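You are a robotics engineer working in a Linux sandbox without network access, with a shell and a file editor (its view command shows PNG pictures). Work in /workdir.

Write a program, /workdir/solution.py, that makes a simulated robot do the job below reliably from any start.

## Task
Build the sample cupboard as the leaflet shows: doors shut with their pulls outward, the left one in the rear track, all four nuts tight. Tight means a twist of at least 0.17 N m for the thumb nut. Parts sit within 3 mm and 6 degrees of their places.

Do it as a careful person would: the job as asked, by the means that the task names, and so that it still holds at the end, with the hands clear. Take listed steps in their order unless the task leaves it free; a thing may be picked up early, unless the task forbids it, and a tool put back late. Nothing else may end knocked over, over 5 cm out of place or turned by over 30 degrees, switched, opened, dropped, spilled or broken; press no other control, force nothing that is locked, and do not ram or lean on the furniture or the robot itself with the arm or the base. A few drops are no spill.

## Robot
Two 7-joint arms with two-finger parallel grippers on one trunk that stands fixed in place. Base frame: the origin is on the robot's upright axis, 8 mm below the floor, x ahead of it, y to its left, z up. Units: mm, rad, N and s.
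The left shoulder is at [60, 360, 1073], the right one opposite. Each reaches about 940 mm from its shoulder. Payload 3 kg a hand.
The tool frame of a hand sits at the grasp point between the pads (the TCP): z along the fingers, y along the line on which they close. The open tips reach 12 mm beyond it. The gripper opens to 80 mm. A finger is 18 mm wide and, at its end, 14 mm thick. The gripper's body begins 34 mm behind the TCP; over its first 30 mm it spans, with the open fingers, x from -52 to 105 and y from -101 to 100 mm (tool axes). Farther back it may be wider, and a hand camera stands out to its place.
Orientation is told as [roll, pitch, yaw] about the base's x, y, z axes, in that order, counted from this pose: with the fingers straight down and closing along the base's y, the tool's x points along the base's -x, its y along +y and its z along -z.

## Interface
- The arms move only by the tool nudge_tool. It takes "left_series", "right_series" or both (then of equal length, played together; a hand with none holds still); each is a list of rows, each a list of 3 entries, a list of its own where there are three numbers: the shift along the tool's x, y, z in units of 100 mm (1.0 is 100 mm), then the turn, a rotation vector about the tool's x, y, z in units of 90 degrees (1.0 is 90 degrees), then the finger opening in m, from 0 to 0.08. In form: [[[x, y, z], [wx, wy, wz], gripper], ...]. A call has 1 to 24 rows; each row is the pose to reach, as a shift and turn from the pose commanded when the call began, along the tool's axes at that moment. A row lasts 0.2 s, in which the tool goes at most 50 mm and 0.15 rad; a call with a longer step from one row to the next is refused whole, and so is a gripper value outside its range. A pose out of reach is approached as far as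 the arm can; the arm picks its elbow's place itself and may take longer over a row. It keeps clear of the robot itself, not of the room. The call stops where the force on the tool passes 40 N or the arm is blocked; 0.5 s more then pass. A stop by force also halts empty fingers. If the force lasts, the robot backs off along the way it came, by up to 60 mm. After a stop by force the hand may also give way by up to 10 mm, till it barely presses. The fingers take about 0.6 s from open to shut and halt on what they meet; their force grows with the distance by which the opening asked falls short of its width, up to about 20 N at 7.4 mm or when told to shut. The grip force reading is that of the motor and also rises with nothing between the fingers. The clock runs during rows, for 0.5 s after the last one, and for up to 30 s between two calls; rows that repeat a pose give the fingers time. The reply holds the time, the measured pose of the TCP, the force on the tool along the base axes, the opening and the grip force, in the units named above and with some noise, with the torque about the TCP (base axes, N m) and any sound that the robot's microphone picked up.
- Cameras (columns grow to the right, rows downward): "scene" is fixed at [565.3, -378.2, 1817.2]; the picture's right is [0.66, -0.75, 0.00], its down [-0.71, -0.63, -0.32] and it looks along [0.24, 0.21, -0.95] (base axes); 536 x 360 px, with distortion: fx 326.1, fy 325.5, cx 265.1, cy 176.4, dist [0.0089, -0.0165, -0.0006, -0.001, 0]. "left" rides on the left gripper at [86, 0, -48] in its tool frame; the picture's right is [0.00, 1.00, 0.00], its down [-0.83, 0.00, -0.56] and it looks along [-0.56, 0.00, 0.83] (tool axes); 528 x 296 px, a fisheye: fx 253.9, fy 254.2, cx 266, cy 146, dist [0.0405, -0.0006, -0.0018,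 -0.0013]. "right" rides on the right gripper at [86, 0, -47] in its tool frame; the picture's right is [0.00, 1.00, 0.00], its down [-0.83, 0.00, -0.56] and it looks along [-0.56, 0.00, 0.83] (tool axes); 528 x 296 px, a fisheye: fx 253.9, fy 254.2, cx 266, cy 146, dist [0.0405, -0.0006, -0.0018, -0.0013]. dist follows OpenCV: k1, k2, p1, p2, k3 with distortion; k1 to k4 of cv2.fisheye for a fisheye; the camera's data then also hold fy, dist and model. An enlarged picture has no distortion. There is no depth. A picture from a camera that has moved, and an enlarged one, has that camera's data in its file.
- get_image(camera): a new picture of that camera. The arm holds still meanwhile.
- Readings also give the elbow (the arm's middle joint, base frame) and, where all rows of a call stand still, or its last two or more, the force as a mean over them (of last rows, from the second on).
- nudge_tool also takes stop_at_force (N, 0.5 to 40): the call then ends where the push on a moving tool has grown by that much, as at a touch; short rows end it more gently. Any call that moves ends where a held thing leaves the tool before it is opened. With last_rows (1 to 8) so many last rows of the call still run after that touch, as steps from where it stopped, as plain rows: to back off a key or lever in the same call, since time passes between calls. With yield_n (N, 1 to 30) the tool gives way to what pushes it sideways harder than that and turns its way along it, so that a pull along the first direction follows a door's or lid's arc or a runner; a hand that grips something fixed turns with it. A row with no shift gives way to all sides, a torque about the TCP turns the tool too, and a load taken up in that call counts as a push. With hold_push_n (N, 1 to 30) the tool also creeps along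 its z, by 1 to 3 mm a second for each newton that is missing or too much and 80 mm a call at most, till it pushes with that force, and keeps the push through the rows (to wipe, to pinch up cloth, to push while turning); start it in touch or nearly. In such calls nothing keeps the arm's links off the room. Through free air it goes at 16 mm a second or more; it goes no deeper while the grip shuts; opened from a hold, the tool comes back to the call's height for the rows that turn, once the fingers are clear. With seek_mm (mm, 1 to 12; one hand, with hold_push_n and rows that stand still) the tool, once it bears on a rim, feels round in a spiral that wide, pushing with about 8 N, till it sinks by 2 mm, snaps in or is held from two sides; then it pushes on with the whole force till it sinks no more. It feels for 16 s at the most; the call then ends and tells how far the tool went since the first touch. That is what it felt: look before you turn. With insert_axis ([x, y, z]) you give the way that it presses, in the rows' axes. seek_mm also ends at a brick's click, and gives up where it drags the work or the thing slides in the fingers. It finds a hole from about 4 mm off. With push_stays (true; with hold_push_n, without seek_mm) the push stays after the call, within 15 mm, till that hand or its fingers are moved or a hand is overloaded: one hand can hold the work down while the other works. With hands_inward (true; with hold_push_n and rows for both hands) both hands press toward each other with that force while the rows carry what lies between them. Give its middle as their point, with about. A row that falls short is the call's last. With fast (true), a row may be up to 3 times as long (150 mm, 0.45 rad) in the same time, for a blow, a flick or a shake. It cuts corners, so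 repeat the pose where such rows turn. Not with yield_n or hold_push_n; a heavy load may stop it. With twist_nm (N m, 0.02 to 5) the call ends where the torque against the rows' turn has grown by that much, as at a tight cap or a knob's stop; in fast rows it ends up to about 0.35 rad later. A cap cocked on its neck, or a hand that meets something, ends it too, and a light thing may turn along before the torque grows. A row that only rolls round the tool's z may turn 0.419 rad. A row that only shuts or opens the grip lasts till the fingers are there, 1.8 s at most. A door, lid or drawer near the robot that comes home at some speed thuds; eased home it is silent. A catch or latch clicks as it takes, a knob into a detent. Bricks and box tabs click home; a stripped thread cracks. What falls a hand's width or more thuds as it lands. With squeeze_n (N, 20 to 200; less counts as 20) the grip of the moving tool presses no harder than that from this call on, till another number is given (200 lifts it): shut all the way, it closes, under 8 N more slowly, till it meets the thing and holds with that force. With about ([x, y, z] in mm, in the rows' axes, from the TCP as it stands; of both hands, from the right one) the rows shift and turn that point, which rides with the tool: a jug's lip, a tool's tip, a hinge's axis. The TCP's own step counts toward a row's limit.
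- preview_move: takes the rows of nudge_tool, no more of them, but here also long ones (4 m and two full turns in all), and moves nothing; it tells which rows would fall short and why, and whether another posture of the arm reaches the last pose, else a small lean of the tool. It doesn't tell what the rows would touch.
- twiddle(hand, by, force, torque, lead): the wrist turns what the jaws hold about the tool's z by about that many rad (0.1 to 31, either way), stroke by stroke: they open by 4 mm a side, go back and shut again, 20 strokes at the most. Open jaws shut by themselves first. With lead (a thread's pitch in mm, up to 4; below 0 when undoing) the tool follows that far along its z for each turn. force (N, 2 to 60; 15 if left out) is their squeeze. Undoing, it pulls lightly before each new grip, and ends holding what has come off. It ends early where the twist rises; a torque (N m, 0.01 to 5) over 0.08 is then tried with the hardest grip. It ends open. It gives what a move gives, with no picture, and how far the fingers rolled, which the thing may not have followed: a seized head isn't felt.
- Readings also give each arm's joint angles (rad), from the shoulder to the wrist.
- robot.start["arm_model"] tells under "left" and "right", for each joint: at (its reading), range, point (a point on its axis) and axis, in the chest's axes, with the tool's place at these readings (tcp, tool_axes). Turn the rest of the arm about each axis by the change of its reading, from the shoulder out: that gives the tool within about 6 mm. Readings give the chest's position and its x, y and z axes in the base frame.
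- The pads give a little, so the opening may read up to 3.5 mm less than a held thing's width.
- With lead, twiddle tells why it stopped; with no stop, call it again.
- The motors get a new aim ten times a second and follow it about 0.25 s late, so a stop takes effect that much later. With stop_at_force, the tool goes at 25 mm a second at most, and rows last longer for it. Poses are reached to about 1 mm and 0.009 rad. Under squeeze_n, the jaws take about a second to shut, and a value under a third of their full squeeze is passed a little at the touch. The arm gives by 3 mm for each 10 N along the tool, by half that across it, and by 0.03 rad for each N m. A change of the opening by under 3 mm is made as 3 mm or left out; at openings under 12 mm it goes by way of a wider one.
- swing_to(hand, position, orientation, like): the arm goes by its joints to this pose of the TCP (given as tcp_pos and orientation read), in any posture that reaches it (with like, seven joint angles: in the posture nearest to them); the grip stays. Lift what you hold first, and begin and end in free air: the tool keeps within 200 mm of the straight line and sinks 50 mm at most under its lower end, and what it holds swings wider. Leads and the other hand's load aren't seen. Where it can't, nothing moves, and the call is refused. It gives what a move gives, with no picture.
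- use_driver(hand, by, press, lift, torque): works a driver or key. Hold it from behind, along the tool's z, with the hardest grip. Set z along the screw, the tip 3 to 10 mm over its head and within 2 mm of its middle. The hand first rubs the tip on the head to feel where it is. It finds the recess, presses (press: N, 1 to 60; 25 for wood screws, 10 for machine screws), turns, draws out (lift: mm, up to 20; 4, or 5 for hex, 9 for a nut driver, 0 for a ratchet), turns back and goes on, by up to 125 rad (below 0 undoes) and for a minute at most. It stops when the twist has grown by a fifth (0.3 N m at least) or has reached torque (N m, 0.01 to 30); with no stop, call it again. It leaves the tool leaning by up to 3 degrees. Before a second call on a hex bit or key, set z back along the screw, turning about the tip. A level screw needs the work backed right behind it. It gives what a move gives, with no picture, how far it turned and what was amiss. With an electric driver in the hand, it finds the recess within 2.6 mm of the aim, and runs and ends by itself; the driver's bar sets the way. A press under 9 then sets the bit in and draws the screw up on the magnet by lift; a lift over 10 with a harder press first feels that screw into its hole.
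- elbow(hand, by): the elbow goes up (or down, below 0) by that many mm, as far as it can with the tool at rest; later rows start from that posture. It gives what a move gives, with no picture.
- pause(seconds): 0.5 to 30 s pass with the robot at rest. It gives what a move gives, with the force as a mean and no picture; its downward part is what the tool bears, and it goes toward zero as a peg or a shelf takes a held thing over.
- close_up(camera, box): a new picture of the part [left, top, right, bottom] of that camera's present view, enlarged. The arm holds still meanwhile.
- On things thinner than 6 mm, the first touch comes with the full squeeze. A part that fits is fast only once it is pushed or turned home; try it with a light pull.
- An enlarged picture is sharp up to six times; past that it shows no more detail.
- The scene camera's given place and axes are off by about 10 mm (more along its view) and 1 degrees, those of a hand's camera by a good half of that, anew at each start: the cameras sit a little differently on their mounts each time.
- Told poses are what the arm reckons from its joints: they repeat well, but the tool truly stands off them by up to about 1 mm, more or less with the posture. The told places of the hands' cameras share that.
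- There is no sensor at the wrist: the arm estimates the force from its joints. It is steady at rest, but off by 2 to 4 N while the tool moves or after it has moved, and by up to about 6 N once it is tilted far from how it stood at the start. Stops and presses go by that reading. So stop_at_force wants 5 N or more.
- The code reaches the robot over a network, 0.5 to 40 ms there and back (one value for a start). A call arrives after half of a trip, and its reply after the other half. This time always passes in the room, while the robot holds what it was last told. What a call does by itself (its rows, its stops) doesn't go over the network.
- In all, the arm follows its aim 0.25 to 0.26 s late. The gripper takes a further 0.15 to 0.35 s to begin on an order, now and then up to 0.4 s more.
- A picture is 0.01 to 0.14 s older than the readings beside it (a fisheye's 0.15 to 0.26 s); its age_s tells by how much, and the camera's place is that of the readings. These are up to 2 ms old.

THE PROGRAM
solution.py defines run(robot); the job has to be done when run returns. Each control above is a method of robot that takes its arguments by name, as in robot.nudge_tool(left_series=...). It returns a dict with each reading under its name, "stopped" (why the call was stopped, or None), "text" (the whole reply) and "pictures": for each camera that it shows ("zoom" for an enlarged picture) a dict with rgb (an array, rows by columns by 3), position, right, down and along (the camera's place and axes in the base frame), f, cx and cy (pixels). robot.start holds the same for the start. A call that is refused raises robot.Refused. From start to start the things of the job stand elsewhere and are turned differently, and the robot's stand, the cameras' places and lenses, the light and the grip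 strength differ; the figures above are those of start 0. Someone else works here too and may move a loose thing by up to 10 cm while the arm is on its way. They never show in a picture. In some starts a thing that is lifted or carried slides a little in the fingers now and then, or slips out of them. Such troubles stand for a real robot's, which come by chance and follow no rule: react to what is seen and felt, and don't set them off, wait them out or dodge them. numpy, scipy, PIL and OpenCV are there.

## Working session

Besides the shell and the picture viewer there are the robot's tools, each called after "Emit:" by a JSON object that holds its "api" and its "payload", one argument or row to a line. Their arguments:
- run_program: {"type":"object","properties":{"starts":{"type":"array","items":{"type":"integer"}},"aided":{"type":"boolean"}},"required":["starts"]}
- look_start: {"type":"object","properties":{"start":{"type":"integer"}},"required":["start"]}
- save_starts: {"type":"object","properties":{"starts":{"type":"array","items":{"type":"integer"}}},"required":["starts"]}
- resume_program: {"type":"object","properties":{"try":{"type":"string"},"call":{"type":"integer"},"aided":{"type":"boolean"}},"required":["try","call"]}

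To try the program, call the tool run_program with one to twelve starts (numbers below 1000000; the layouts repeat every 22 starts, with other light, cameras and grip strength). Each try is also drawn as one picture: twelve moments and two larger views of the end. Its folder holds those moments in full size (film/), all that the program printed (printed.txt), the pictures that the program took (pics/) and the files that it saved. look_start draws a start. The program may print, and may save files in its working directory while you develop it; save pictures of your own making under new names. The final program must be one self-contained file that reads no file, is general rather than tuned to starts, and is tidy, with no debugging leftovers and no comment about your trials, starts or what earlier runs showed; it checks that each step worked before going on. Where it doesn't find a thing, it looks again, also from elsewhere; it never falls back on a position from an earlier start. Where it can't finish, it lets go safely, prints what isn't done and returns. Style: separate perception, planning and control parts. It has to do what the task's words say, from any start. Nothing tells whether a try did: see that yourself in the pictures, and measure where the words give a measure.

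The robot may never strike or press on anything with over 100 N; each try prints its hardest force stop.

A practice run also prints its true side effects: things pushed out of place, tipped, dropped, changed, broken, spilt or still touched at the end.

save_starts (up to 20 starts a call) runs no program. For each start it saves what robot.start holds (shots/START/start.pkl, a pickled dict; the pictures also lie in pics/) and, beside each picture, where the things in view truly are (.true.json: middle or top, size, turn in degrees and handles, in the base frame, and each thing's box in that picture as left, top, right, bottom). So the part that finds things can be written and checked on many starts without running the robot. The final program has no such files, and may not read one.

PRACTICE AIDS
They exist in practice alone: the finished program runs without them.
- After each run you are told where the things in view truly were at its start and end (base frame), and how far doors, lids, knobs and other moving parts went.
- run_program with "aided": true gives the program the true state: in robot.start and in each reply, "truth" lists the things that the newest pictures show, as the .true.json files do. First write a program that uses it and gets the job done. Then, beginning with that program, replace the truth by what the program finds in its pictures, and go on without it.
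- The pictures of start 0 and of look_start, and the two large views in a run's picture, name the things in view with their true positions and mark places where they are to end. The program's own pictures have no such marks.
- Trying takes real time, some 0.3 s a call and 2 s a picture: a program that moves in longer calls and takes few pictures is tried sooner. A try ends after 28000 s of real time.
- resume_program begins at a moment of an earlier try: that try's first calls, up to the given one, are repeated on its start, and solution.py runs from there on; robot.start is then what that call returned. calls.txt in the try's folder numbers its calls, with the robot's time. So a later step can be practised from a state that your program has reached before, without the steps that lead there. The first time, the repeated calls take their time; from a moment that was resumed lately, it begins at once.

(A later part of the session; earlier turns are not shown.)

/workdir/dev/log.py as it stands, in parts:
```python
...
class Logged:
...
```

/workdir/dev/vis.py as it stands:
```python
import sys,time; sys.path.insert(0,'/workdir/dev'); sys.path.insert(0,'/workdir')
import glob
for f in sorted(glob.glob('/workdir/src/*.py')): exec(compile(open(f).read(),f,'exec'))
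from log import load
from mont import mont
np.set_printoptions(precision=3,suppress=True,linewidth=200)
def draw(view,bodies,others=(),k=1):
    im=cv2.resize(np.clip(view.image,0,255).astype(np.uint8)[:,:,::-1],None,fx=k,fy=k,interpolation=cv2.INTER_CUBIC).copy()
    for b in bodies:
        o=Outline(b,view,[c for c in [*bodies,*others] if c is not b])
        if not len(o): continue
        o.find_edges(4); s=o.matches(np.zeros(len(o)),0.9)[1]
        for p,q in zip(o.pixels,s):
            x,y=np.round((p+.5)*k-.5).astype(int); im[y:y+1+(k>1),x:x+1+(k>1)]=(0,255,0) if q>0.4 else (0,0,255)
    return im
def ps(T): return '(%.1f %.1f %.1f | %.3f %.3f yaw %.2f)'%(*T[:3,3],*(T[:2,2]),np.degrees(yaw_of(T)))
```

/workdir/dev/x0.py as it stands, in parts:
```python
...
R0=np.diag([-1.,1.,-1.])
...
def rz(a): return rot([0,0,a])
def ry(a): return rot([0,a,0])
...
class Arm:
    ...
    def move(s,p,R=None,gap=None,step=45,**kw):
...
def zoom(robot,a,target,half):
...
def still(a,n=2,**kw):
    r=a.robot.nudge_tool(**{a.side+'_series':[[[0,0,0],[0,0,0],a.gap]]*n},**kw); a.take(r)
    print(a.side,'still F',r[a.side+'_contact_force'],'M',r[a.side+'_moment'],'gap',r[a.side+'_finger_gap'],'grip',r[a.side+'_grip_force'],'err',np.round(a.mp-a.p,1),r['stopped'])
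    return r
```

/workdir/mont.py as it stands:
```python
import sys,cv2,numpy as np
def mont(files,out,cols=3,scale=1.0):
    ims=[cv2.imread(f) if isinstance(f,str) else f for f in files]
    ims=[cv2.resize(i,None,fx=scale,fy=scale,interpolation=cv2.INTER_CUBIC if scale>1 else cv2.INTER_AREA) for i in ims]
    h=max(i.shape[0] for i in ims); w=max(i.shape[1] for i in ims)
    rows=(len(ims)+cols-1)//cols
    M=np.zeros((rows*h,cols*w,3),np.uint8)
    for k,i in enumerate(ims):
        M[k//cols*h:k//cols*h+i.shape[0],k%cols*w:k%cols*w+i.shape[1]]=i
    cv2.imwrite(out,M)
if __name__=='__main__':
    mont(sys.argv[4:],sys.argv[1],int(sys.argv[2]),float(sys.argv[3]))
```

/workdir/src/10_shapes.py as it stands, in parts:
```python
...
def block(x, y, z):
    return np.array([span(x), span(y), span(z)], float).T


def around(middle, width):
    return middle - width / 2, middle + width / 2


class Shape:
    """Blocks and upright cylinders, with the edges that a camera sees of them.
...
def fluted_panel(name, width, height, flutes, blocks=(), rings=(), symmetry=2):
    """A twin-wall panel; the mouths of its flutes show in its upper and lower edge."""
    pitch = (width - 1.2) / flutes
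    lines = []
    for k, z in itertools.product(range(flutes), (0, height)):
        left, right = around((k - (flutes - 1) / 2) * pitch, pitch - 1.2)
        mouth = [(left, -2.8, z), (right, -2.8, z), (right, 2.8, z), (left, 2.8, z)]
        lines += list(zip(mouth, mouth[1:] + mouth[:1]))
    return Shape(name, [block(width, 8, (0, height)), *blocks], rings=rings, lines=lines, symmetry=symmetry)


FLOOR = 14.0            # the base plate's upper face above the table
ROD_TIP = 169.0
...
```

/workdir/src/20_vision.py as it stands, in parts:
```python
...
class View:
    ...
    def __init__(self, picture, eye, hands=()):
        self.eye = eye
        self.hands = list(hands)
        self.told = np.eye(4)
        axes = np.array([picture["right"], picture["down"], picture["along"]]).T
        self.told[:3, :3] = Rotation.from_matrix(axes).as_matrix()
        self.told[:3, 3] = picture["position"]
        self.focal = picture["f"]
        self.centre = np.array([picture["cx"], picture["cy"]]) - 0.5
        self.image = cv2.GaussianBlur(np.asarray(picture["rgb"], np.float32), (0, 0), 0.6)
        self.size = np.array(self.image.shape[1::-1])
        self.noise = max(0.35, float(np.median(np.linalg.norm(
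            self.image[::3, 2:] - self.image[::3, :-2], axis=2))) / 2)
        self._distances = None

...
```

View /tmp/a.png

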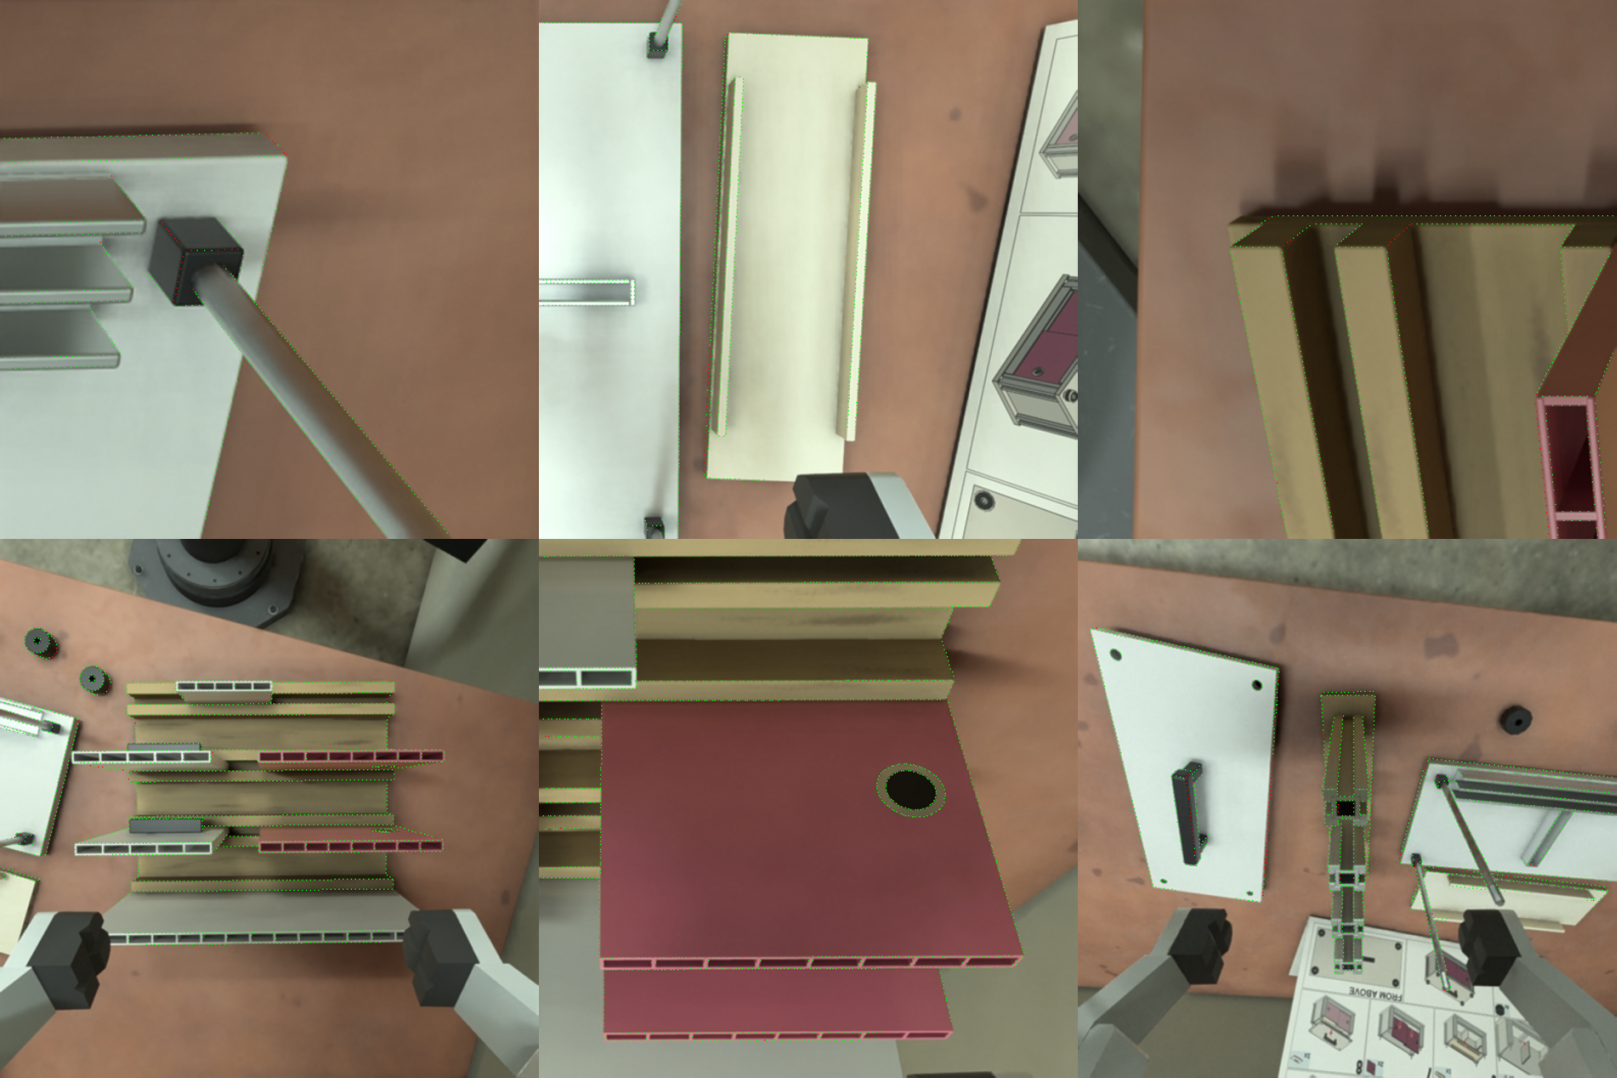

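```bash
cd /workdir; python3 - <<'EOF'
s=open('src/10_shapes.py').read()
i=s.index('FLOOR = 14.0')
s=s[:i]+'''FLOOR = 15.0            # the base plate's upper face above the table
ROD_TIP = 169.0
ROD_PLACES = [(x, y) for y in (55.0, -55.0) for x in (-135.0, 135.0)]
POST_HEIGHT = 130.0
SIGNS = (-1, 1)

# The cupboard's front is towards -y; its left side, seen from there, towards -x.
BASE = Shape(
    "base",
    [block(299.7, 139.7, (3.7, FLOOR))]
    + [block(around(x, 9.7), around(y, 9.7), (FLOOR, FLOOR + 14)) for x, y in ROD_PLACES]
    + [block(241.8, around(y, 1.95), (FLOOR, FLOOR + 20)) for y in (-66.6, -55, -43.4)]
    + [block(around(6 * s, 1.95), (-43, 40.5), (FLOOR, FLOOR + 15)) for s in SIGNS]
    + [block(13.95, (40.5, 42.4), (FLOOR, FLOOR + 15))],
    rods=[(x, y, 2.95, FLOOR + 14, ROD_TIP - 1.5) for x, y in ROD_PLACES],
    rings=[((x, y, ROD_TIP - 0.3), 2.0, 2) for x, y in ROD_PLACES], symmetry=1)
POST = Shape(
    "corner post",
    [block((4.7 * a, 12.8 * a), (4.7 * b, 12.8 * b), (0, POST_HEIGHT)) for a in SIGNS for b in SIGNS]
    + [block((5.5 * s, 8 * s), 16, (0, POST_HEIGHT)) for s in SIGNS]
    + [block(16, (5.5 * s, 8 * s), (0, POST_HEIGHT)) for s in SIGNS], symmetry=4)
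BACK = fluted_panel("back panel", 252.4, 129.4, 15)
SIDE = fluted_panel("side panel", 92.4, 129.4, 5, [block(59.8, (-16, -4), (61.3, 68.3))], symmetry=1)
DIVIDER = fluted_panel("divider", 78, 68, 5)
DOOR = fluted_panel("door", 128, 126, 8, symmetry=1,
                    rings=[((-42, 4.1 * s, 63), r, 1) for s in SIGNS for r in (8.4, 11.5)])
SHELF = Shape("shelf", [block(258, 80, (0, 8))] + [block(199.6, (34.2 * s, 38.9 * s), (8, 24)) for s in SIGNS])
TOP = Shape(
    "top",
    [block(299.7, 139.7, (0, 10)), block(110, 13.2, (32.8, 45.8))]
    + [block(around(46 * s, 11.4), 11.4, (10, 32.8)) for s in SIGNS]
    + [block(236, around(y, 2), (-8, 0)) for y in (-68.4, -41.6)],
    rings=[((x, y, 10), 4.05, 2) for x, y in ROD_PLACES], symmetry=1)
NUT = Shape("thumb nut", rods=[(0, 0, 11.9, 4, 16), (0, 0, 8, 0, 4)],
            rings=[((0, 0, 16), 11.8, 2), ((0, 0, 16), 3.0, 2), ((0, 0, 4), 11.9, 2)], symmetry=0)
RACK_SLOTS = (-93, -31, 31, 93)
RACK = Shape("rack", [block(250, 216, (0, 8))]
             + [block(250, around(y + 9.8 * s, 9.8), (8, 30)) for y in RACK_SLOTS for s in SIGNS])
STAND = Shape("stand", [block(240, 47.6, (0, 12))])


'''
s=s.replace('(width - 1.2)','(width - 1.25)').replace('pitch - 1.2)','pitch - 1.25)').replace('2.8, z','2.75, z')
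open('src/10_shapes.py','w').write(s)
s=open('src/20_vision.py').read()
s=s.replace('picture["cy"]]) - 0.5','picture["cy"]]) - 0.3')
open('src/20_vision.py','w').write(s)
EOF
cat > solution.py <<'EOF'
import sys; sys.path.insert(0,'/workdir/dev')
from x0 import *
from log import Logged
def run(robot):
    print('T0',time.time())
    robot=Logged(robot)
    L=Arm(robot,'left'); Rr=Arm(robot,'right')
    def frame(o,deg): return lambda x,y,z: np.array(o)+rz(np.radians(deg))@np.array([x,y,z])
    B=frame([740,-52,731],-99); K=frame([718,251,731],-86); BK=frame([901,294,731],-86); S=frame([903,-89,731],-95)
    for rows in ([[[-1,0,0],[0,0,0],.08]],[[[-5,0,0],[0,0,0],.08],[[0,0,0],[0,0,1],.08],[[0,0,0],[0,0,1.9],.08],[[0,0,0],[0,0,2.9],.08]],[[[0,-5,0],[0,0,0],.08]]):
        t=time.time(); r=robot.preview_move(left_series=rows); print(time.time()-t,{k:v for k,v in r.items() if k!='truth'})
    # shelf, leaning
    Rr.move([600,-250,1050]); R=rz(np.radians(-5))@ry(-0.3)@R0
    Rr.move(S(0,-36.5,240),R,0.03); Rr.move(S(0,-36.5,60)); Rr.move(S(0,-36.5,25),step=10); Rr.gap=0; still(Rr,5); zoom(robot,Rr,Rr.mp,150)
    Rr.move(S(0,-36.5,60)); zoom(robot,Rr,Rr.mp,150); Rr.move(S(0,-36.5,25),step=10); Rr.gap=.03; still(Rr,5); Rr.move(S(0,-36.5,240))
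    # base
    R=rz(np.radians(-9))@R0
    Rr.move(B(0,-10,240),R,0.04); Rr.move(B(0,-10,60)); still(Rr,3); Rr.move(B(0,-10,30),step=10); Rr.gap=0; still(Rr,5)
    Rr.move(B(0,-10,40),step=3,stop_at_force=25); still(Rr,3); zoom(robot,Rr,Rr.mp,150)
    Rr.move(Rr.p+[0,0,15],step=5,stop_at_force=25); still(Rr,3);
    Rr.move(Rr.p+B(-45,-35,0)-B(0,0,0),step=10,stop_at_force=25); Rr.move([*Rr.p[:2],761],step=5,stop_at_force=15); Rr.gap=.04; still(Rr,4); Rr.move(Rr.p+[0,0,220]); Rr.move([500,-400,1050])
    # back panel, leaning
    R=rz(np.radians(4))@ry(-0.3)@rz(-np.pi/2)@R0
    L.move(BK(0,0,230),R,0.04); L.move(BK(0,0,132),step=20); L.gap=0; still(L,5); zoom(robot,L,L.mp,150)
    for k in range(4): L.move(L.p+[0,0,7],step=4); still(L,2)
    L.move(L.p+[0,0,30]); zoom(robot,L,L.mp,150)
    L.move(L.p+[-20,0,100]); L.move([600,300,1100],rz(-np.pi/2)@R0); still(L); zoom(robot,L,L.mp,150)
    # rack: pull at its front rails
    R=rz(np.radians(4))@rz(np.pi/2)@R0
    L.move([450,550,1150])
    R=rz(np.radians(40))@ry(-0.8)@R0
    Rr.move(K(60,-45,300),R,0.0); Rr.move(K(60,-45,28),step=30)
    Rr.move(K(60,-10,28),step=3,stop_at_force=20); still(Rr,3); Rr.move(K(60,-45,28)); Rr.move(K(60,-45,300))
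    print('T1',time.time())
EOF
sed -i 's/R=rz(np.radians(-5))@ry(-0.3)@R0/R=rz(np.radians(-5))@ry(-0.3)@rz(np.pi\/2)@R0/' solution.py
```

```text
(no output)
```

Emit:
{"api": "run_program", "payload": {
  "starts": [9,31],
  "aided": true
}}

```text
start 9: the program ran to its end; ended at 75 s after 54 calls; force stops 3, the hardest at 64 N; side effects: cab back is still touched; picture: runs/006_start9/film.png
truly, at the start (base frame, mm): cupboard base middle [740.0, -52.0, 815.0], turned -99.0 degrees; corner post middle [625.0, -262.0, 808.0], turned -97.0 degrees; corner post middle [684.0, -269.0, 808.0], turned -97.0 degrees; corner post middle [744.0, -277.0, 808.0], turned -97.0 degrees; corner post middle [803.0, -285.0, 808.0], turned -97.0 degrees; back panel middle [901.0, 294.0, 804.0], turned -86.0 degrees; side panel middle [777.0, 205.0, 804.0], turned -86.0 degrees; sliding door middle [773.0, 347.0, 803.0], turned -86.0 degrees; side panel middle [839.0, 210.0, 804.0], turned -86.0 degrees; sliding door middle [835.0, 352.0, 803.0], turned -86.0 degrees; divider panel middle [718.0, 251.0, 774.0], turned -86.0 degrees; lipped shelf middle [903.0, -89.0, 743.0], turned -95.0 degrees; cupboard top middle [731.0, -468.0, 764.0], turned -178.0 degrees; thumb nut middle [586.0, 51.0, 739.0], turned -34.0 degrees; thumb nut middle [604.0, -7.0, 739.0], turned 101.0 degrees; thumb nut middle [612.0, -102.0, 739.0], turned -83.0 degrees
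truly, at the end (base frame, mm): cupboard base middle [706.0, 9.0, 818.0], turned -106.0 degrees; corner post middle [625.0, -262.0, 808.0], turned -97.0 degrees; corner post middle [684.0, -269.0, 808.0], turned -97.0 degrees; corner post middle [744.0, -277.0, 808.0], turned -97.0 degrees; corner post middle [803.0, -285.0, 808.0], turned -97.0 degrees; back panel middle [493.0, 455.0, 1074.0], turned -92.0 degrees; side panel middle [808.0, 206.0, 804.0], turned -86.0 degrees; sliding door middle [805.0, 348.0, 803.0], turned -86.0 degrees; side panel middle [870.0, 210.0, 804.0], turned -86.0 degrees; sliding door middle [867.0, 351.0, 803.0], turned -86.0 degrees; divider panel middle [749.0, 252.0, 774.0], turned -86.0 degrees; lipped shelf middle [903.0, -89.0, 743.0], turned -95.0 degrees; cupboard top middle [731.0, -468.0, 764.0], turned -178.0 degrees; thumb nut middle [586.0, 51.0, 739.0], turned -34.0 degrees; thumb nut middle [604.0, -7.0, 739.0], turned 101.0 degrees; thumb nut middle [565.0, -87.0, 739.0], turned -117.0 degrees
long as the tool got []
clock: 70.7
left_tcp_pos: [492.9, 464.4, 1134.9]
left_orientation: [0.002, -0.019, -1.61]
left_contact_force: [-0.5, 0.7, -2.0]
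left_moment: [-0.19, -0.17, 0.02]
left_finger_gap: 7.5
left_grip_force: 40.5
left_joint angles: [-0.302, -0.349, 0.051, 2.274, 0.038, 1.222, -1.874]
left_elbow: [32.0, 346.9, 1397.9]
right_tcp_pos: [677.7, 190.1, 878.6]
right_orientation: [-0.016, -0.798, 0.7]
right_contact_force: [-4.6, -2.2, 2.3]
right_moment: [0.1, -0.3, -0.04]
right_finger_gap: 0.0
right_grip_force: 0.1
right_joint angles: [0.784, 0.934, -0.079, 1.491, -0.049, -0.079, 0.119]
right_elbow: [279.0, -151.2, 1195.0]
right joints allow a turn about the tool's z of: [2.967, -4.538]
chest position: [-0.3, 0.1, 1072.9]
chest axes: [[1.0, 0.0, 0.0002], [0.0, 1.0, -0.0002], [-0.0002, 0.0002, 1.0]]
stops so far: 2, the hardest at 64 N
stopped in row 7 (right hand): the force on the tool changed by as much as was asked; the commanded pose now lies on the row's line, as far along as the tool got
right still F [-4.1, -2.0, -0.7] M [0.21, -0.38, -0.21] gap 0.0 grip 0.2 err [-0.7 -0.3  0.2] None
right move 3 rows 0.97s clock 73.5 err [  0.8   6.5 116.1] [-0.001 -0.02   0.005] F [-3.9, -1.3, 0.7] stopped in row 3 (right hand): the force on the tool passed its limit at 56 N (the readings are from after the stop); the commanded pose is now the measured one []
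clock: 73.5
left_tcp_pos: [493.7, 464.4, 1135.0]
left_orientation: [0.002, -0.019, -1.608]
left_contact_force: [-0.1, 0.5, -3.2]
left_moment: [-0.12, -0.02, 0.04]
left_finger_gap: 7.5
left_grip_force: 39.7
left_joint angles: [-0.3, -0.349, 0.051, 2.274, 0.038, 1.22, -1.874]
left_elbow: [32.0, 346.9, 1397.9]
right_tcp_pos: [678.1, 194.5, 875.1]
right_orientation: [-0.036, -0.813, 0.719]
right_contact_force: [-3.9, -1.3, 0.7]
right_moment: [0.27, -0.39, -0.31]
right_finger_gap: 0.0
right_grip_force: 0.0
right_joint angles: [0.81, 0.953, -0.108, 1.475, -0.04, -0.096, 0.124]
right_elbow: [277.0, -144.9, 1189.1]
right joints allow a turn about the tool's z of: [2.967, -4.712]
chest position: [0.3, 0.1, 1072.9]
chest axes: [[1.0, 0.0, -0.0004], [0.0, 1.0, -0.0002], [0.0004, 0.0002, 1.0]]
stops so far: 3, the hardest at 64 N
stopped in row 3 (right hand): the force on the tool passed its limit at 56 N (the readings are from after the stop); the commanded pose is now the measured one
right move 4 rows 1.10s clock 74.8 err [ 0.5 -2.2 -0.9] [0.008 0.001 0.002] F [-3.6, -2.5, -1.4] None []
T1 1799046481.9515486

start 31: the program ran to its end; ended at 70 s after 54 calls; force stops 3, the hardest at 55 N; side effects: cab back is still touched; picture: runs/006_start31/film.png
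truly, at the start (base frame, mm): cupboard base middle [740.0, -52.0, 815.0], turned -99.0 degrees; corner post middle [625.0, -262.0, 808.0], turned -97.0 degrees; corner post middle [684.0, -269.0, 808.0], turned -97.0 degrees; corner post middle [744.0, -277.0, 808.0], turned -97.0 degrees; corner post middle [803.0, -285.0, 808.0], turned -97.0 degrees; back panel middle [901.0, 294.0, 804.0], turned -86.0 degrees; side panel middle [777.0, 205.0, 804.0], turned -86.0 degrees; sliding door middle [773.0, 347.0, 803.0], turned -86.0 degrees; side panel middle [839.0, 210.0, 804.0], turned -86.0 degrees; sliding door middle [835.0, 352.0, 803.0], turned -86.0 degrees; divider panel middle [718.0, 251.0, 774.0], turned -86.0 degrees; lipped shelf middle [903.0, -89.0, 743.0], turned -95.0 degrees; cupboard top middle [731.0, -468.0, 764.0], turned -178.0 degrees; thumb nut middle [586.0, 51.0, 739.0], turned -34.0 degrees; thumb nut middle [604.0, -7.0, 739.0], turned 101.0 degrees; thumb nut middle [612.0, -102.0, 739.0], turned -83.0 degrees
truly, at the end (base frame, mm): cupboard base middle [710.0, 1.0, 815.0], turned -101.0 degrees; corner post middle [625.0, -262.0, 808.0], turned -97.0 degrees; corner post middle [684.0, -269.0, 808.0], turned -97.0 degrees; corner post middle [744.0, -277.0, 808.0], turned -97.0 degrees; corner post middle [803.0, -285.0, 808.0], turned -97.0 degrees; back panel middle [495.0, 456.0, 1071.0], turned -91.0 degrees; side panel middle [808.0, 206.0, 804.0], turned -86.0 degrees; sliding door middle [805.0, 348.0, 803.0], turned -86.0 degrees; side panel middle [867.0, 210.0, 804.0], turned -86.0 degrees; sliding door middle [867.0, 352.0, 803.0], turned -86.0 degrees; divider panel middle [749.0, 252.0, 774.0], turned -86.0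 degrees; lipped shelf middle [903.0, -89.0, 743.0], turned -95.0 degrees; cupboard top middle [731.0, -468.0, 764.0], turned -178.0 degrees; thumb nut middle [586.0, 51.0, 739.0], turned -34.0 degrees; thumb nut middle [604.0, -7.0, 739.0], turned 101.0 degrees; thumb nut middle [607.0, -101.0, 739.0], turned -79.0 degrees
e, as far along as the tool got []
clock: 66.5
left_tcp_pos: [495.4, 461.5, 1133.5]
left_orientation: [0.002, -0.02, -1.595]
left_contact_force: [-0.6, -0.4, -1.4]
left_moment: [0.45, -0.03, -0.21]
left_finger_gap: 7.8
left_grip_force: 25.7
left_joint angles: [-0.278, -0.344, 0.038, 2.272, 0.033, 1.215, -1.848]
left_elbow: [33.1, 349.0, 1398.0]
right_tcp_pos: [676.8, 190.8, 880.8]
right_orientation: [-0.047, -0.819, 0.724]
right_contact_force: [-1.3, 3.0, 4.2]
right_moment: [-0.36, 0.25, -0.48]
right_finger_gap: 0.0
right_grip_force: 0.1
right_joint angles: [0.82, 0.935, -0.12, 1.499, -0.024, -0.105, 0.112]
right_elbow: [273.9, -145.2, 1195.0]
right joints allow a turn about the tool's z of: [2.967, -4.712]
chest position: [-0.1, 0.4, 1072.9]
chest axes: [[1.0, 0.0, 0.0001], [0.0, 1.0, -0.0001], [-0.0001, 0.0001, 1.0]]
stops so far: 2, the hardest at 55 N
stopped in row 5 (right hand): the force on the tool changed by as much as was asked; the commanded pose now lies on the row's line, as far along as the tool got
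right still F [2.0, 2.7, 1.3] M [-0.17, 0.46, -0.16] gap 0.0 grip 0.1 err [-0.9  0.2  0.1] None
right move 3 rows 0.90s clock 68.6 err [  0.    4.3 121.2] [ 0.005 -0.015 -0.001] F [-1.4, 3.4, 2.7] stopped in row 2 (right hand): the force on the tool passed its limit at 47 N (the readings are from after the stop); the commanded pose is now the measured one []
clock: 68.6
left_tcp_pos: [495.3, 461.4, 1133.6]
left_orientation: [0.002, -0.02, -1.595]
left_contact_force: [-0.3, -0.2, -2.2]
left_moment: [0.32, -0.12, -0.24]
left_finger_gap: 7.8
left_grip_force: 25.9
left_joint angles: [-0.278, -0.344, 0.037, 2.272, 0.033, 1.215, -1.848]
left_elbow: [33.1, 349.0, 1398.0]
right_tcp_pos: [677.3, 192.3, 880.2]
right_orientation: [-0.056, -0.834, 0.73]
right_contact_force: [-1.4, 3.4, 2.7]
right_moment: [-0.16, 0.2, -0.51]
right_finger_gap: 0.0
right_grip_force: 0.1
right_joint angles: [0.836, 0.946, -0.14, 1.494, -0.016, -0.124, 0.117]
right_elbow: [271.9, -142.1, 1191.9]
right joints allow a turn about the tool's z of: [2.967, -4.712]
chest position: [-0.1, 0.3, 1072.9]
chest axes: [[1.0, 0.0, 0.0001], [0.0, 1.0, 0.0], [-0.0001, 0.0, 1.0]]
stops so far: 3, the hardest at 55 N
stopped in row 2 (right hand): the force on the tool passed its limit at 47 N (the readings are from after the stop); the commanded pose is now the measured one
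right move 4 rows 1.12s clock 69.9 err [ 0.5 -0.6 -2.2] [0.006 0.005 0.004] F [1.4, 4.7, 0.2] None []
T1 1799046479.285611
```

```bash
cd /workdir; ls runs; grep -h "^T[01]" runs/*start9/printed.txt runs/*start31/printed.txt; d=$(ls -d runs/*start9 | tail -1); grep -vE "^zoom|chest|elbow" $d/printed.txt | cut -c1-700 | sed 's/None \[\]//; s/ clock [0-9.]*//'; python3 mont.py /tmp/a.png 3 0.7 $d/pics/*zoom.png
```

```text
003_start7
004_start7
005_start7
006_start31
006_start9
T0 1799046427.3102012
T1 1799046481.9515486
T0 1799046427.8803425
T1 1799046479.285611
T0 1799046427.3102012
0.08286714553833008 {'stopped': None, 'text': 'every row is in reach', 'every row is in reach': '', 'pictures': {}}
0.30367612838745117 {'stopped': None, 'text': 'left hand would fall short: row 1, 2, 4 (row 1: the arm is stretched; short by 272.0 mm and 0.0 rad; another posture of the arm reaches the last pose)', 'left hand would fall short': 'row 1, 2, 4 (row 1: the arm is stretched; short by 272.0 mm and 0.0 rad; another posture of the arm reaches the last pose)', 'pictures': {}}
0.2651357650756836 {'stopped': None, 'text': 'left hand would fall short: row 1 (row 1: the arm would meet the other arm; short by 85.0 mm and 0.0 rad; no clear posture reaches the last pose from here)', 'left hand would fall short': 'row 1 (row 1: the arm would meet the other arm; short by 85.0 mm and 0.0 rad; no clear posture reaches the last pose from here)', 'pictures': {}}
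right move 3 rows 0.47s err [0.  0.9 0.2] [-0.002  0.002  0.   ] F [-2.3, 1.0, -0.1] 
right move 11 rows 1.24s err [ 0.2  0.3 -1.1] [ 0.002  0.005 -0.002] F [-2.3, -0.8, 0.4] 
right move 4 rows 0.74s err [-0.7 -0.6 -0.3] [ 0.004  0.003 -0.002] F [-3.0, -0.6, 0.2] 
right move 4 rows 0.63s err [-2.2 -0.8 26.1] [ 0.002  0.003 -0.002] F [-2.2, -1.9, -1.0] 
clock: 7.1
left_tcp_pos: [594.4, 226.2, 1082.9]
left_orientation: [0.0, 0.002, -0.002]
left_contact_force: [-0.3, 1.1, -0.2]
left_moment: [-0.04, -0.05, -0.01]
left_finger_gap: 80.1
left_grip_force: 0.1
left_joint angles: [0.145, 0.002, 0.101, 2.033, 0.0, 1.107, 0.244]
right_tcp_pos: [864.4, -86.6, 782.1]
right_orientation: [-0.297, -0.002, 1.482]
right_contact_force: [-2.2, -1.9, -1.0]
right_moment: [0.12, -0.32, 0.08]
right_finger_gap: 30.3
right_grip_force: 0.0
right_joint angles: [0.305, 1.461, 0.143, 0.499, -0.318, 0.927, -1.021]
right hand out of reach, approached as far as the arm can: row 2 (row 2: the arm is stretched; short by 9.0 mm and 0.0 rad)
right joints allow a turn about the tool's z of: [3.142, -2.618]
right still F [-2.4, -0.9, -0.8] M [-0.02, -0.3, 0.04] gap 0.0 grip 28.2 err [ 0.5 -0.2 -0.1] None
right move 1 rows 0.40s err [-0.5 -0.6  0.7] [ 0.001 -0.003 -0.   ] F [-3.7, -1.4, 0.0] 
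right move 4 rows 2.68s err [-2.1 -0.9 26.8] [-0.    -0.001 -0.   ] F [-3.4, 0.5, 0.1] 
clock: 10.9
left_tcp_pos: [594.5, 226.2, 1082.9]
left_orientation: [0.0, 0.002, -0.002]
left_contact_force: [-0.3, 0.5, 0.3]
left_moment: [0.02, -0.05, -0.01]
left_finger_gap: 80.1
left_grip_force: 0.1
left_joint angles: [0.145, 0.002, 0.101, 2.033, 0.0, 1.107, 0.244]
right_tcp_pos: [864.5, -86.7, 782.8]
right_orientation: [-0.298, -0.002, 1.482]
right_contact_force: [-3.4, 0.5, 0.1]
right_moment: [-0.05, -0.41, 0.05]
right_finger_gap: 0.0
right_grip_force: 28.6
right_joint angles: [0.339, 1.429, 0.026, 0.552, -0.188, 0.894, -1.045]
right hand out of reach, approached as far as the arm can: row 2 (row 2: the arm is stretched; short by 9.0 mm and 0.0 rad)
right joints allow a turn about the tool's z of: [3.142, -2.618]
right still F [-3.3, 0.7, 0.0] M [-0.07, -0.39, 0.05] gap 30.0 grip 0.0 err [0. 0. 0.] None
right move 5 rows 0.89s err [-0.3  0.1 -0.3] [ 0.001 -0.     0.   ] F [-2.4, -0.6, -0.9] 
right move 12 rows 1.29s err [-0.1  0.7 -0.1] [-0.004  0.001 -0.002] F [-0.2, 0.8, 1.2] 
right move 4 rows 0.57s err [-0.3  0.4 -0.6] [-0.002  0.     0.002] F [-0.4, 1.1, 0.3] 
right still F [-0.1, 1.3, 0.6] M [-0.1, -0.04, 0.11] gap 39.9 grip 0.0 err [-0.3  0.3 -0.4] None
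right move 3 rows 0.43s err [ 0.2 -0.3 -0.3] [-0.002 -0.002  0.002] F [-2.3, -1.2, 0.0] 
right still F [-2.2, -1.9, 0.1] M [0.17, -0.62, -0.08] gap 14.7 grip 39.7 err [ 0.2 -0.3 -0.2] None
right move 4 rows 1.09s err [ 0.1  0.1 -0.6] [-0.002  0.     0.002] F [-0.1, -0.2, -5.4] 
right still F [0.1, -0.2, -5.5] M [0.06, -0.01, 0.03] gap 14.7 grip 40.3 err [ 0.2  0.1 -0.7] None
right move 3 rows 0.87s err [ 0.3  0.2 -1. ] [-0.004  0.001  0.002] F [-0.6, -1.8, -3.8] 
right still F [-0.6, -1.8, -3.8] M [0.19, -0.28, 0.02] gap 14.7 grip 40.4 err [ 0.4  0.2 -0.9] None
right move 6 rows 2.16s err [-0.1  0.3 -1.2] [-0.004  0.001  0.002] F [0.5, -1.0, -4.9] 
right move 5 rows 1.36s err [ 0.4  0.2 -0.4] [-0.004  0.001  0.002] F [-1.5, 0.6, -1.8] 
right still F [-1.9, 1.4, -0.3] M [-0.12, -0.32, 0.16] gap 39.9 grip 0.0 err [ 0.3  0.  -0.5] None
right move 5 rows 0.57s err [-0.7  0.  -1.1] [-0.004  0.001  0.002] F [-1.1, -2.0, -0.8] 
right move 11 rows 1.18s err [ 1.   1.2 -0.7] [0.    0.002 0.002] F [-1.7, -0.1, 0.0] 
left move 11 rows 1.14s err [-0.1  1.8 -0.5] [ 0.    -0.004 -0.   ] F [-1.7, 1.5, 0.3] 
left move 5 rows 0.52s err [0.  1.3 0.3] [ 0.    -0.006  0.002] F [-1.7, 0.0, 0.6] 
left still F [-1.3, 1.0, 2.8] M [0.04, 0.31, -0.13] gap 9.9 grip 39.7 err [-1.   0.9  1. ] None
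left move 2 rows 0.79s err [-1.1  0.8 -1.7] [-0.001  0.014  0.002] F [-2.7, 0.0, -4.8] 
left still F [-2.7, -0.2, -4.8] M [0.12, 0.31, -0.14] gap 9.6 grip 39.9 err [-0.9  0.8 -1.2] None
left move 2 rows 1.32s err [-0.1  1.3  0. ] [-0.01   0.016 -0.   ] F [-1.3, 0.7, -3.1] 
left still F [-1.8, 0.6, -3.1] M [-0.19, 0.41, -0.16] gap 9.0 grip 39.6 err [-0.3  1.2  0.2] None
left move 2 rows 0.88s err [-0.5  1.6  0.2] [-0.01   0.013 -0.   ] F [-3.3, -0.7, -4.1] 
left still F [-3.0, -0.4, -3.7] M [-0.16, 0.26, -0.19] gap 8.7 grip 40.1 err [-0.5  1.6  0.2] None
left move 2 rows 0.93s err [-0.2  1.2 -0.3] [-0.008  0.011 -0.002] F [-3.2, 0.7, -3.0] 
left still F [-1.7, 1.0, -4.7] M [-0.27, 0.4, -0.26] gap 8.1 grip 39.6 err [-0.6  0.8 -0.2] None
left move 1 rows 0.95s err [0.4 0.7 0.9] [ 0.006 -0.011  0.002] F [0.2, 0.7, -0.4] 
left move 3 rows 1.58s err [0.2 1.2 1.2] [0.005 0.    0.002] F [-1.5, -0.8, 0.0] 
left move 7 rows 2.27s err [0.  0.3 0.4] [ 0.    -0.     0.006] F [-0.9, 1.2, -1.2] 
left still F [-0.9, 1.1, -1.2] M [-0.05, -0.21, 0.04] gap 7.5 grip 39.7 err [0.  0.3 0.4] None
left move 7 rows 1.43s err [ 42.5 -85.6 -15.2] [-0.02  -0.002 -0.037] F [-1.2, -1.7, -1.4] stopped in row 7 (left hand): the force on the tool passed its limit at 64 N (the readings are from after the stop); the commanded pose is now the measured one []
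clock: 62.7
left_tcp_pos: [492.5, 464.4, 1134.8]
left_orientation: [0.002, -0.02, -1.608]
left_contact_force: [-1.2, -1.7, -1.4]
left_moment: [-0.03, -0.19, 0.08]
left_finger_gap: 7.5
left_grip_force: 40.1
left_joint angles: [-0.302, -0.351, 0.052, 2.274, 0.038, 1.222, -1.874]
right_tcp_pos: [501.1, -398.4, 1049.3]
right_orientation: [0.0, 0.002, -0.155]
right_contact_force: [-0.9, 0.4, -0.9]
right_moment: [0.25, -0.11, 0.05]
right_finger_gap: 39.9
right_grip_force: 0.0
right_joint angles: [0.298, -0.309, -0.37, 2.442, -0.131, 0.995, 0.173]
left joints allow a turn about the tool's z of: [1.92, -4.712]
stops so far: 1, the hardest at 64 N
stopped in row 7 (left hand): the force on the tool passed its limit at 64 N (the readings are from after the stop); the commanded pose is now the measured one
right move 14 rows 3.22s err [-0.3 -0.  -0.6] [-0.002  0.001  0.001] F [-2.6, -2.1, 1.6] 
right move 10 rows 1.29s err [ -0.6   0.4 121.7] [-0.006  0.003 -0.003] F [-3.8, 0.2, -0.5] stopped in row 7 (right hand): the force on the tool passed its limit at 40 N (the readings are from after the stop); the commanded pose is now the measured one []
clock: 68.7
left_tcp_pos: [493.3, 464.3, 1134.9]
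left_orientation: [0.002, -0.02, -1.608]
left_contact_force: [-1.4, 1.2, -1.2]
left_moment: [-0.23, -0.26, 0.03]
left_finger_gap: 7.5
left_grip_force: 40.2
left_joint angles: [-0.302, -0.349, 0.051, 2.274, 0.038, 1.22, -1.874]
right_tcp_pos: [676.7, 188.4, 880.7]
right_orientation: [-0.004, -0.794, 0.698]
right_contact_force: [-3.8, 0.2, -0.5]
right_moment: [0.08, -0.45, -0.16]
right_finger_gap: 0.0
right_grip_force: 30.9
right_joint angles: [0.761, 0.922, -0.054, 1.504, -0.056, -0.077, 0.108]
right joints allow a turn about the tool's z of: [2.967, -4.538]
stops so far: 2, the hardest at 64 N
stopped in row 7 (right hand): the force on the tool passed its limit at 40 N (the readings are from after the stop); the commanded pose is now the measured one
right move 24 rows 1.88s err [-18.8   0.6  65.8] [-0.004 -0.008 -0.007] F [-4.6, -2.2, 2.3] stopped in row 7 (right hand): the force on the tool changed by as much as was asked; the commanded pose now lies on the row's line, as far along as the tool got []
clock: 70.7
left_tcp_pos: [492.9, 464.4, 1134.9]
left_orientation: [0.002, -0.019, -1.61]
left_contact_force: [-0.5, 0.7, -2.0]
left_moment: [-0.19, -0.17, 0.02]
left_finger_gap: 7.5
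left_grip_force: 40.5
left_joint angles: [-0.302, -0.349, 0.051, 2.274, 0.038, 1.222, -1.874]
right_tcp_pos: [677.7, 190.1, 878.6]
right_orientation: [-0.016, -0.798, 0.7]
right_contact_force: [-4.6, -2.2, 2.3]
right_moment: [0.1, -0.3, -0.04]
right_finger_gap: 0.0
right_grip_force: 0.1
right_joint angles: [0.784, 0.934, -0.079, 1.491, -0.049, -0.079, 0.119]
right joints allow a turn about the tool's z of: [2.967, -4.538]
stops so far: 2, the hardest at 64 N
stopped in row 7 (right hand): the force on the tool changed by as much as was asked; the commanded pose now lies on the row's line, as far along as the tool got
right still F [-4.1, -2.0, -0.7] M [0.21, -0.38, -0.21] gap 0.0 grip 0.2 err [-0.7 -0.3  0.2] None
right move 3 rows 0.97s err [  0.8   6.5 116.1] [-0.001 -0.02   0.005] F [-3.9, -1.3, 0.7] stopped in row 3 (right hand): the force on the tool passed its limit at 56 N (the readings are from after the stop); the commanded pose is now the measured one []
clock: 73.5
left_tcp_pos: [493.7, 464.4, 1135.0]
left_orientation: [0.002, -0.019, -1.608]
left_contact_force: [-0.1, 0.5, -3.2]
left_moment: [-0.12, -0.02, 0.04]
left_finger_gap: 7.5
left_grip_force: 39.7
left_joint angles: [-0.3, -0.349, 0.051, 2.274, 0.038, 1.22, -1.874]
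right_tcp_pos: [678.1, 194.5, 875.1]
right_orientation: [-0.036, -0.813, 0.719]
right_contact_force: [-3.9, -1.3, 0.7]
right_moment: [0.27, -0.39, -0.31]
right_finger_gap: 0.0
right_grip_force: 0.0
right_joint angles: [0.81, 0.953, -0.108, 1.475, -0.04, -0.096, 0.124]
right joints allow a turn about the tool's z of: [2.967, -4.712]
stops so far: 3, the hardest at 64 N
stopped in row 3 (right hand): the force on the tool passed its limit at 56 N (the readings are from after the stop); the commanded pose is now the measured one
right move 4 rows 1.10s err [ 0.5 -2.2 -0.9] [0.008 0.001 0.002] F [-3.6, -2.5, -1.4] 
T1 1799046481.9515486
```

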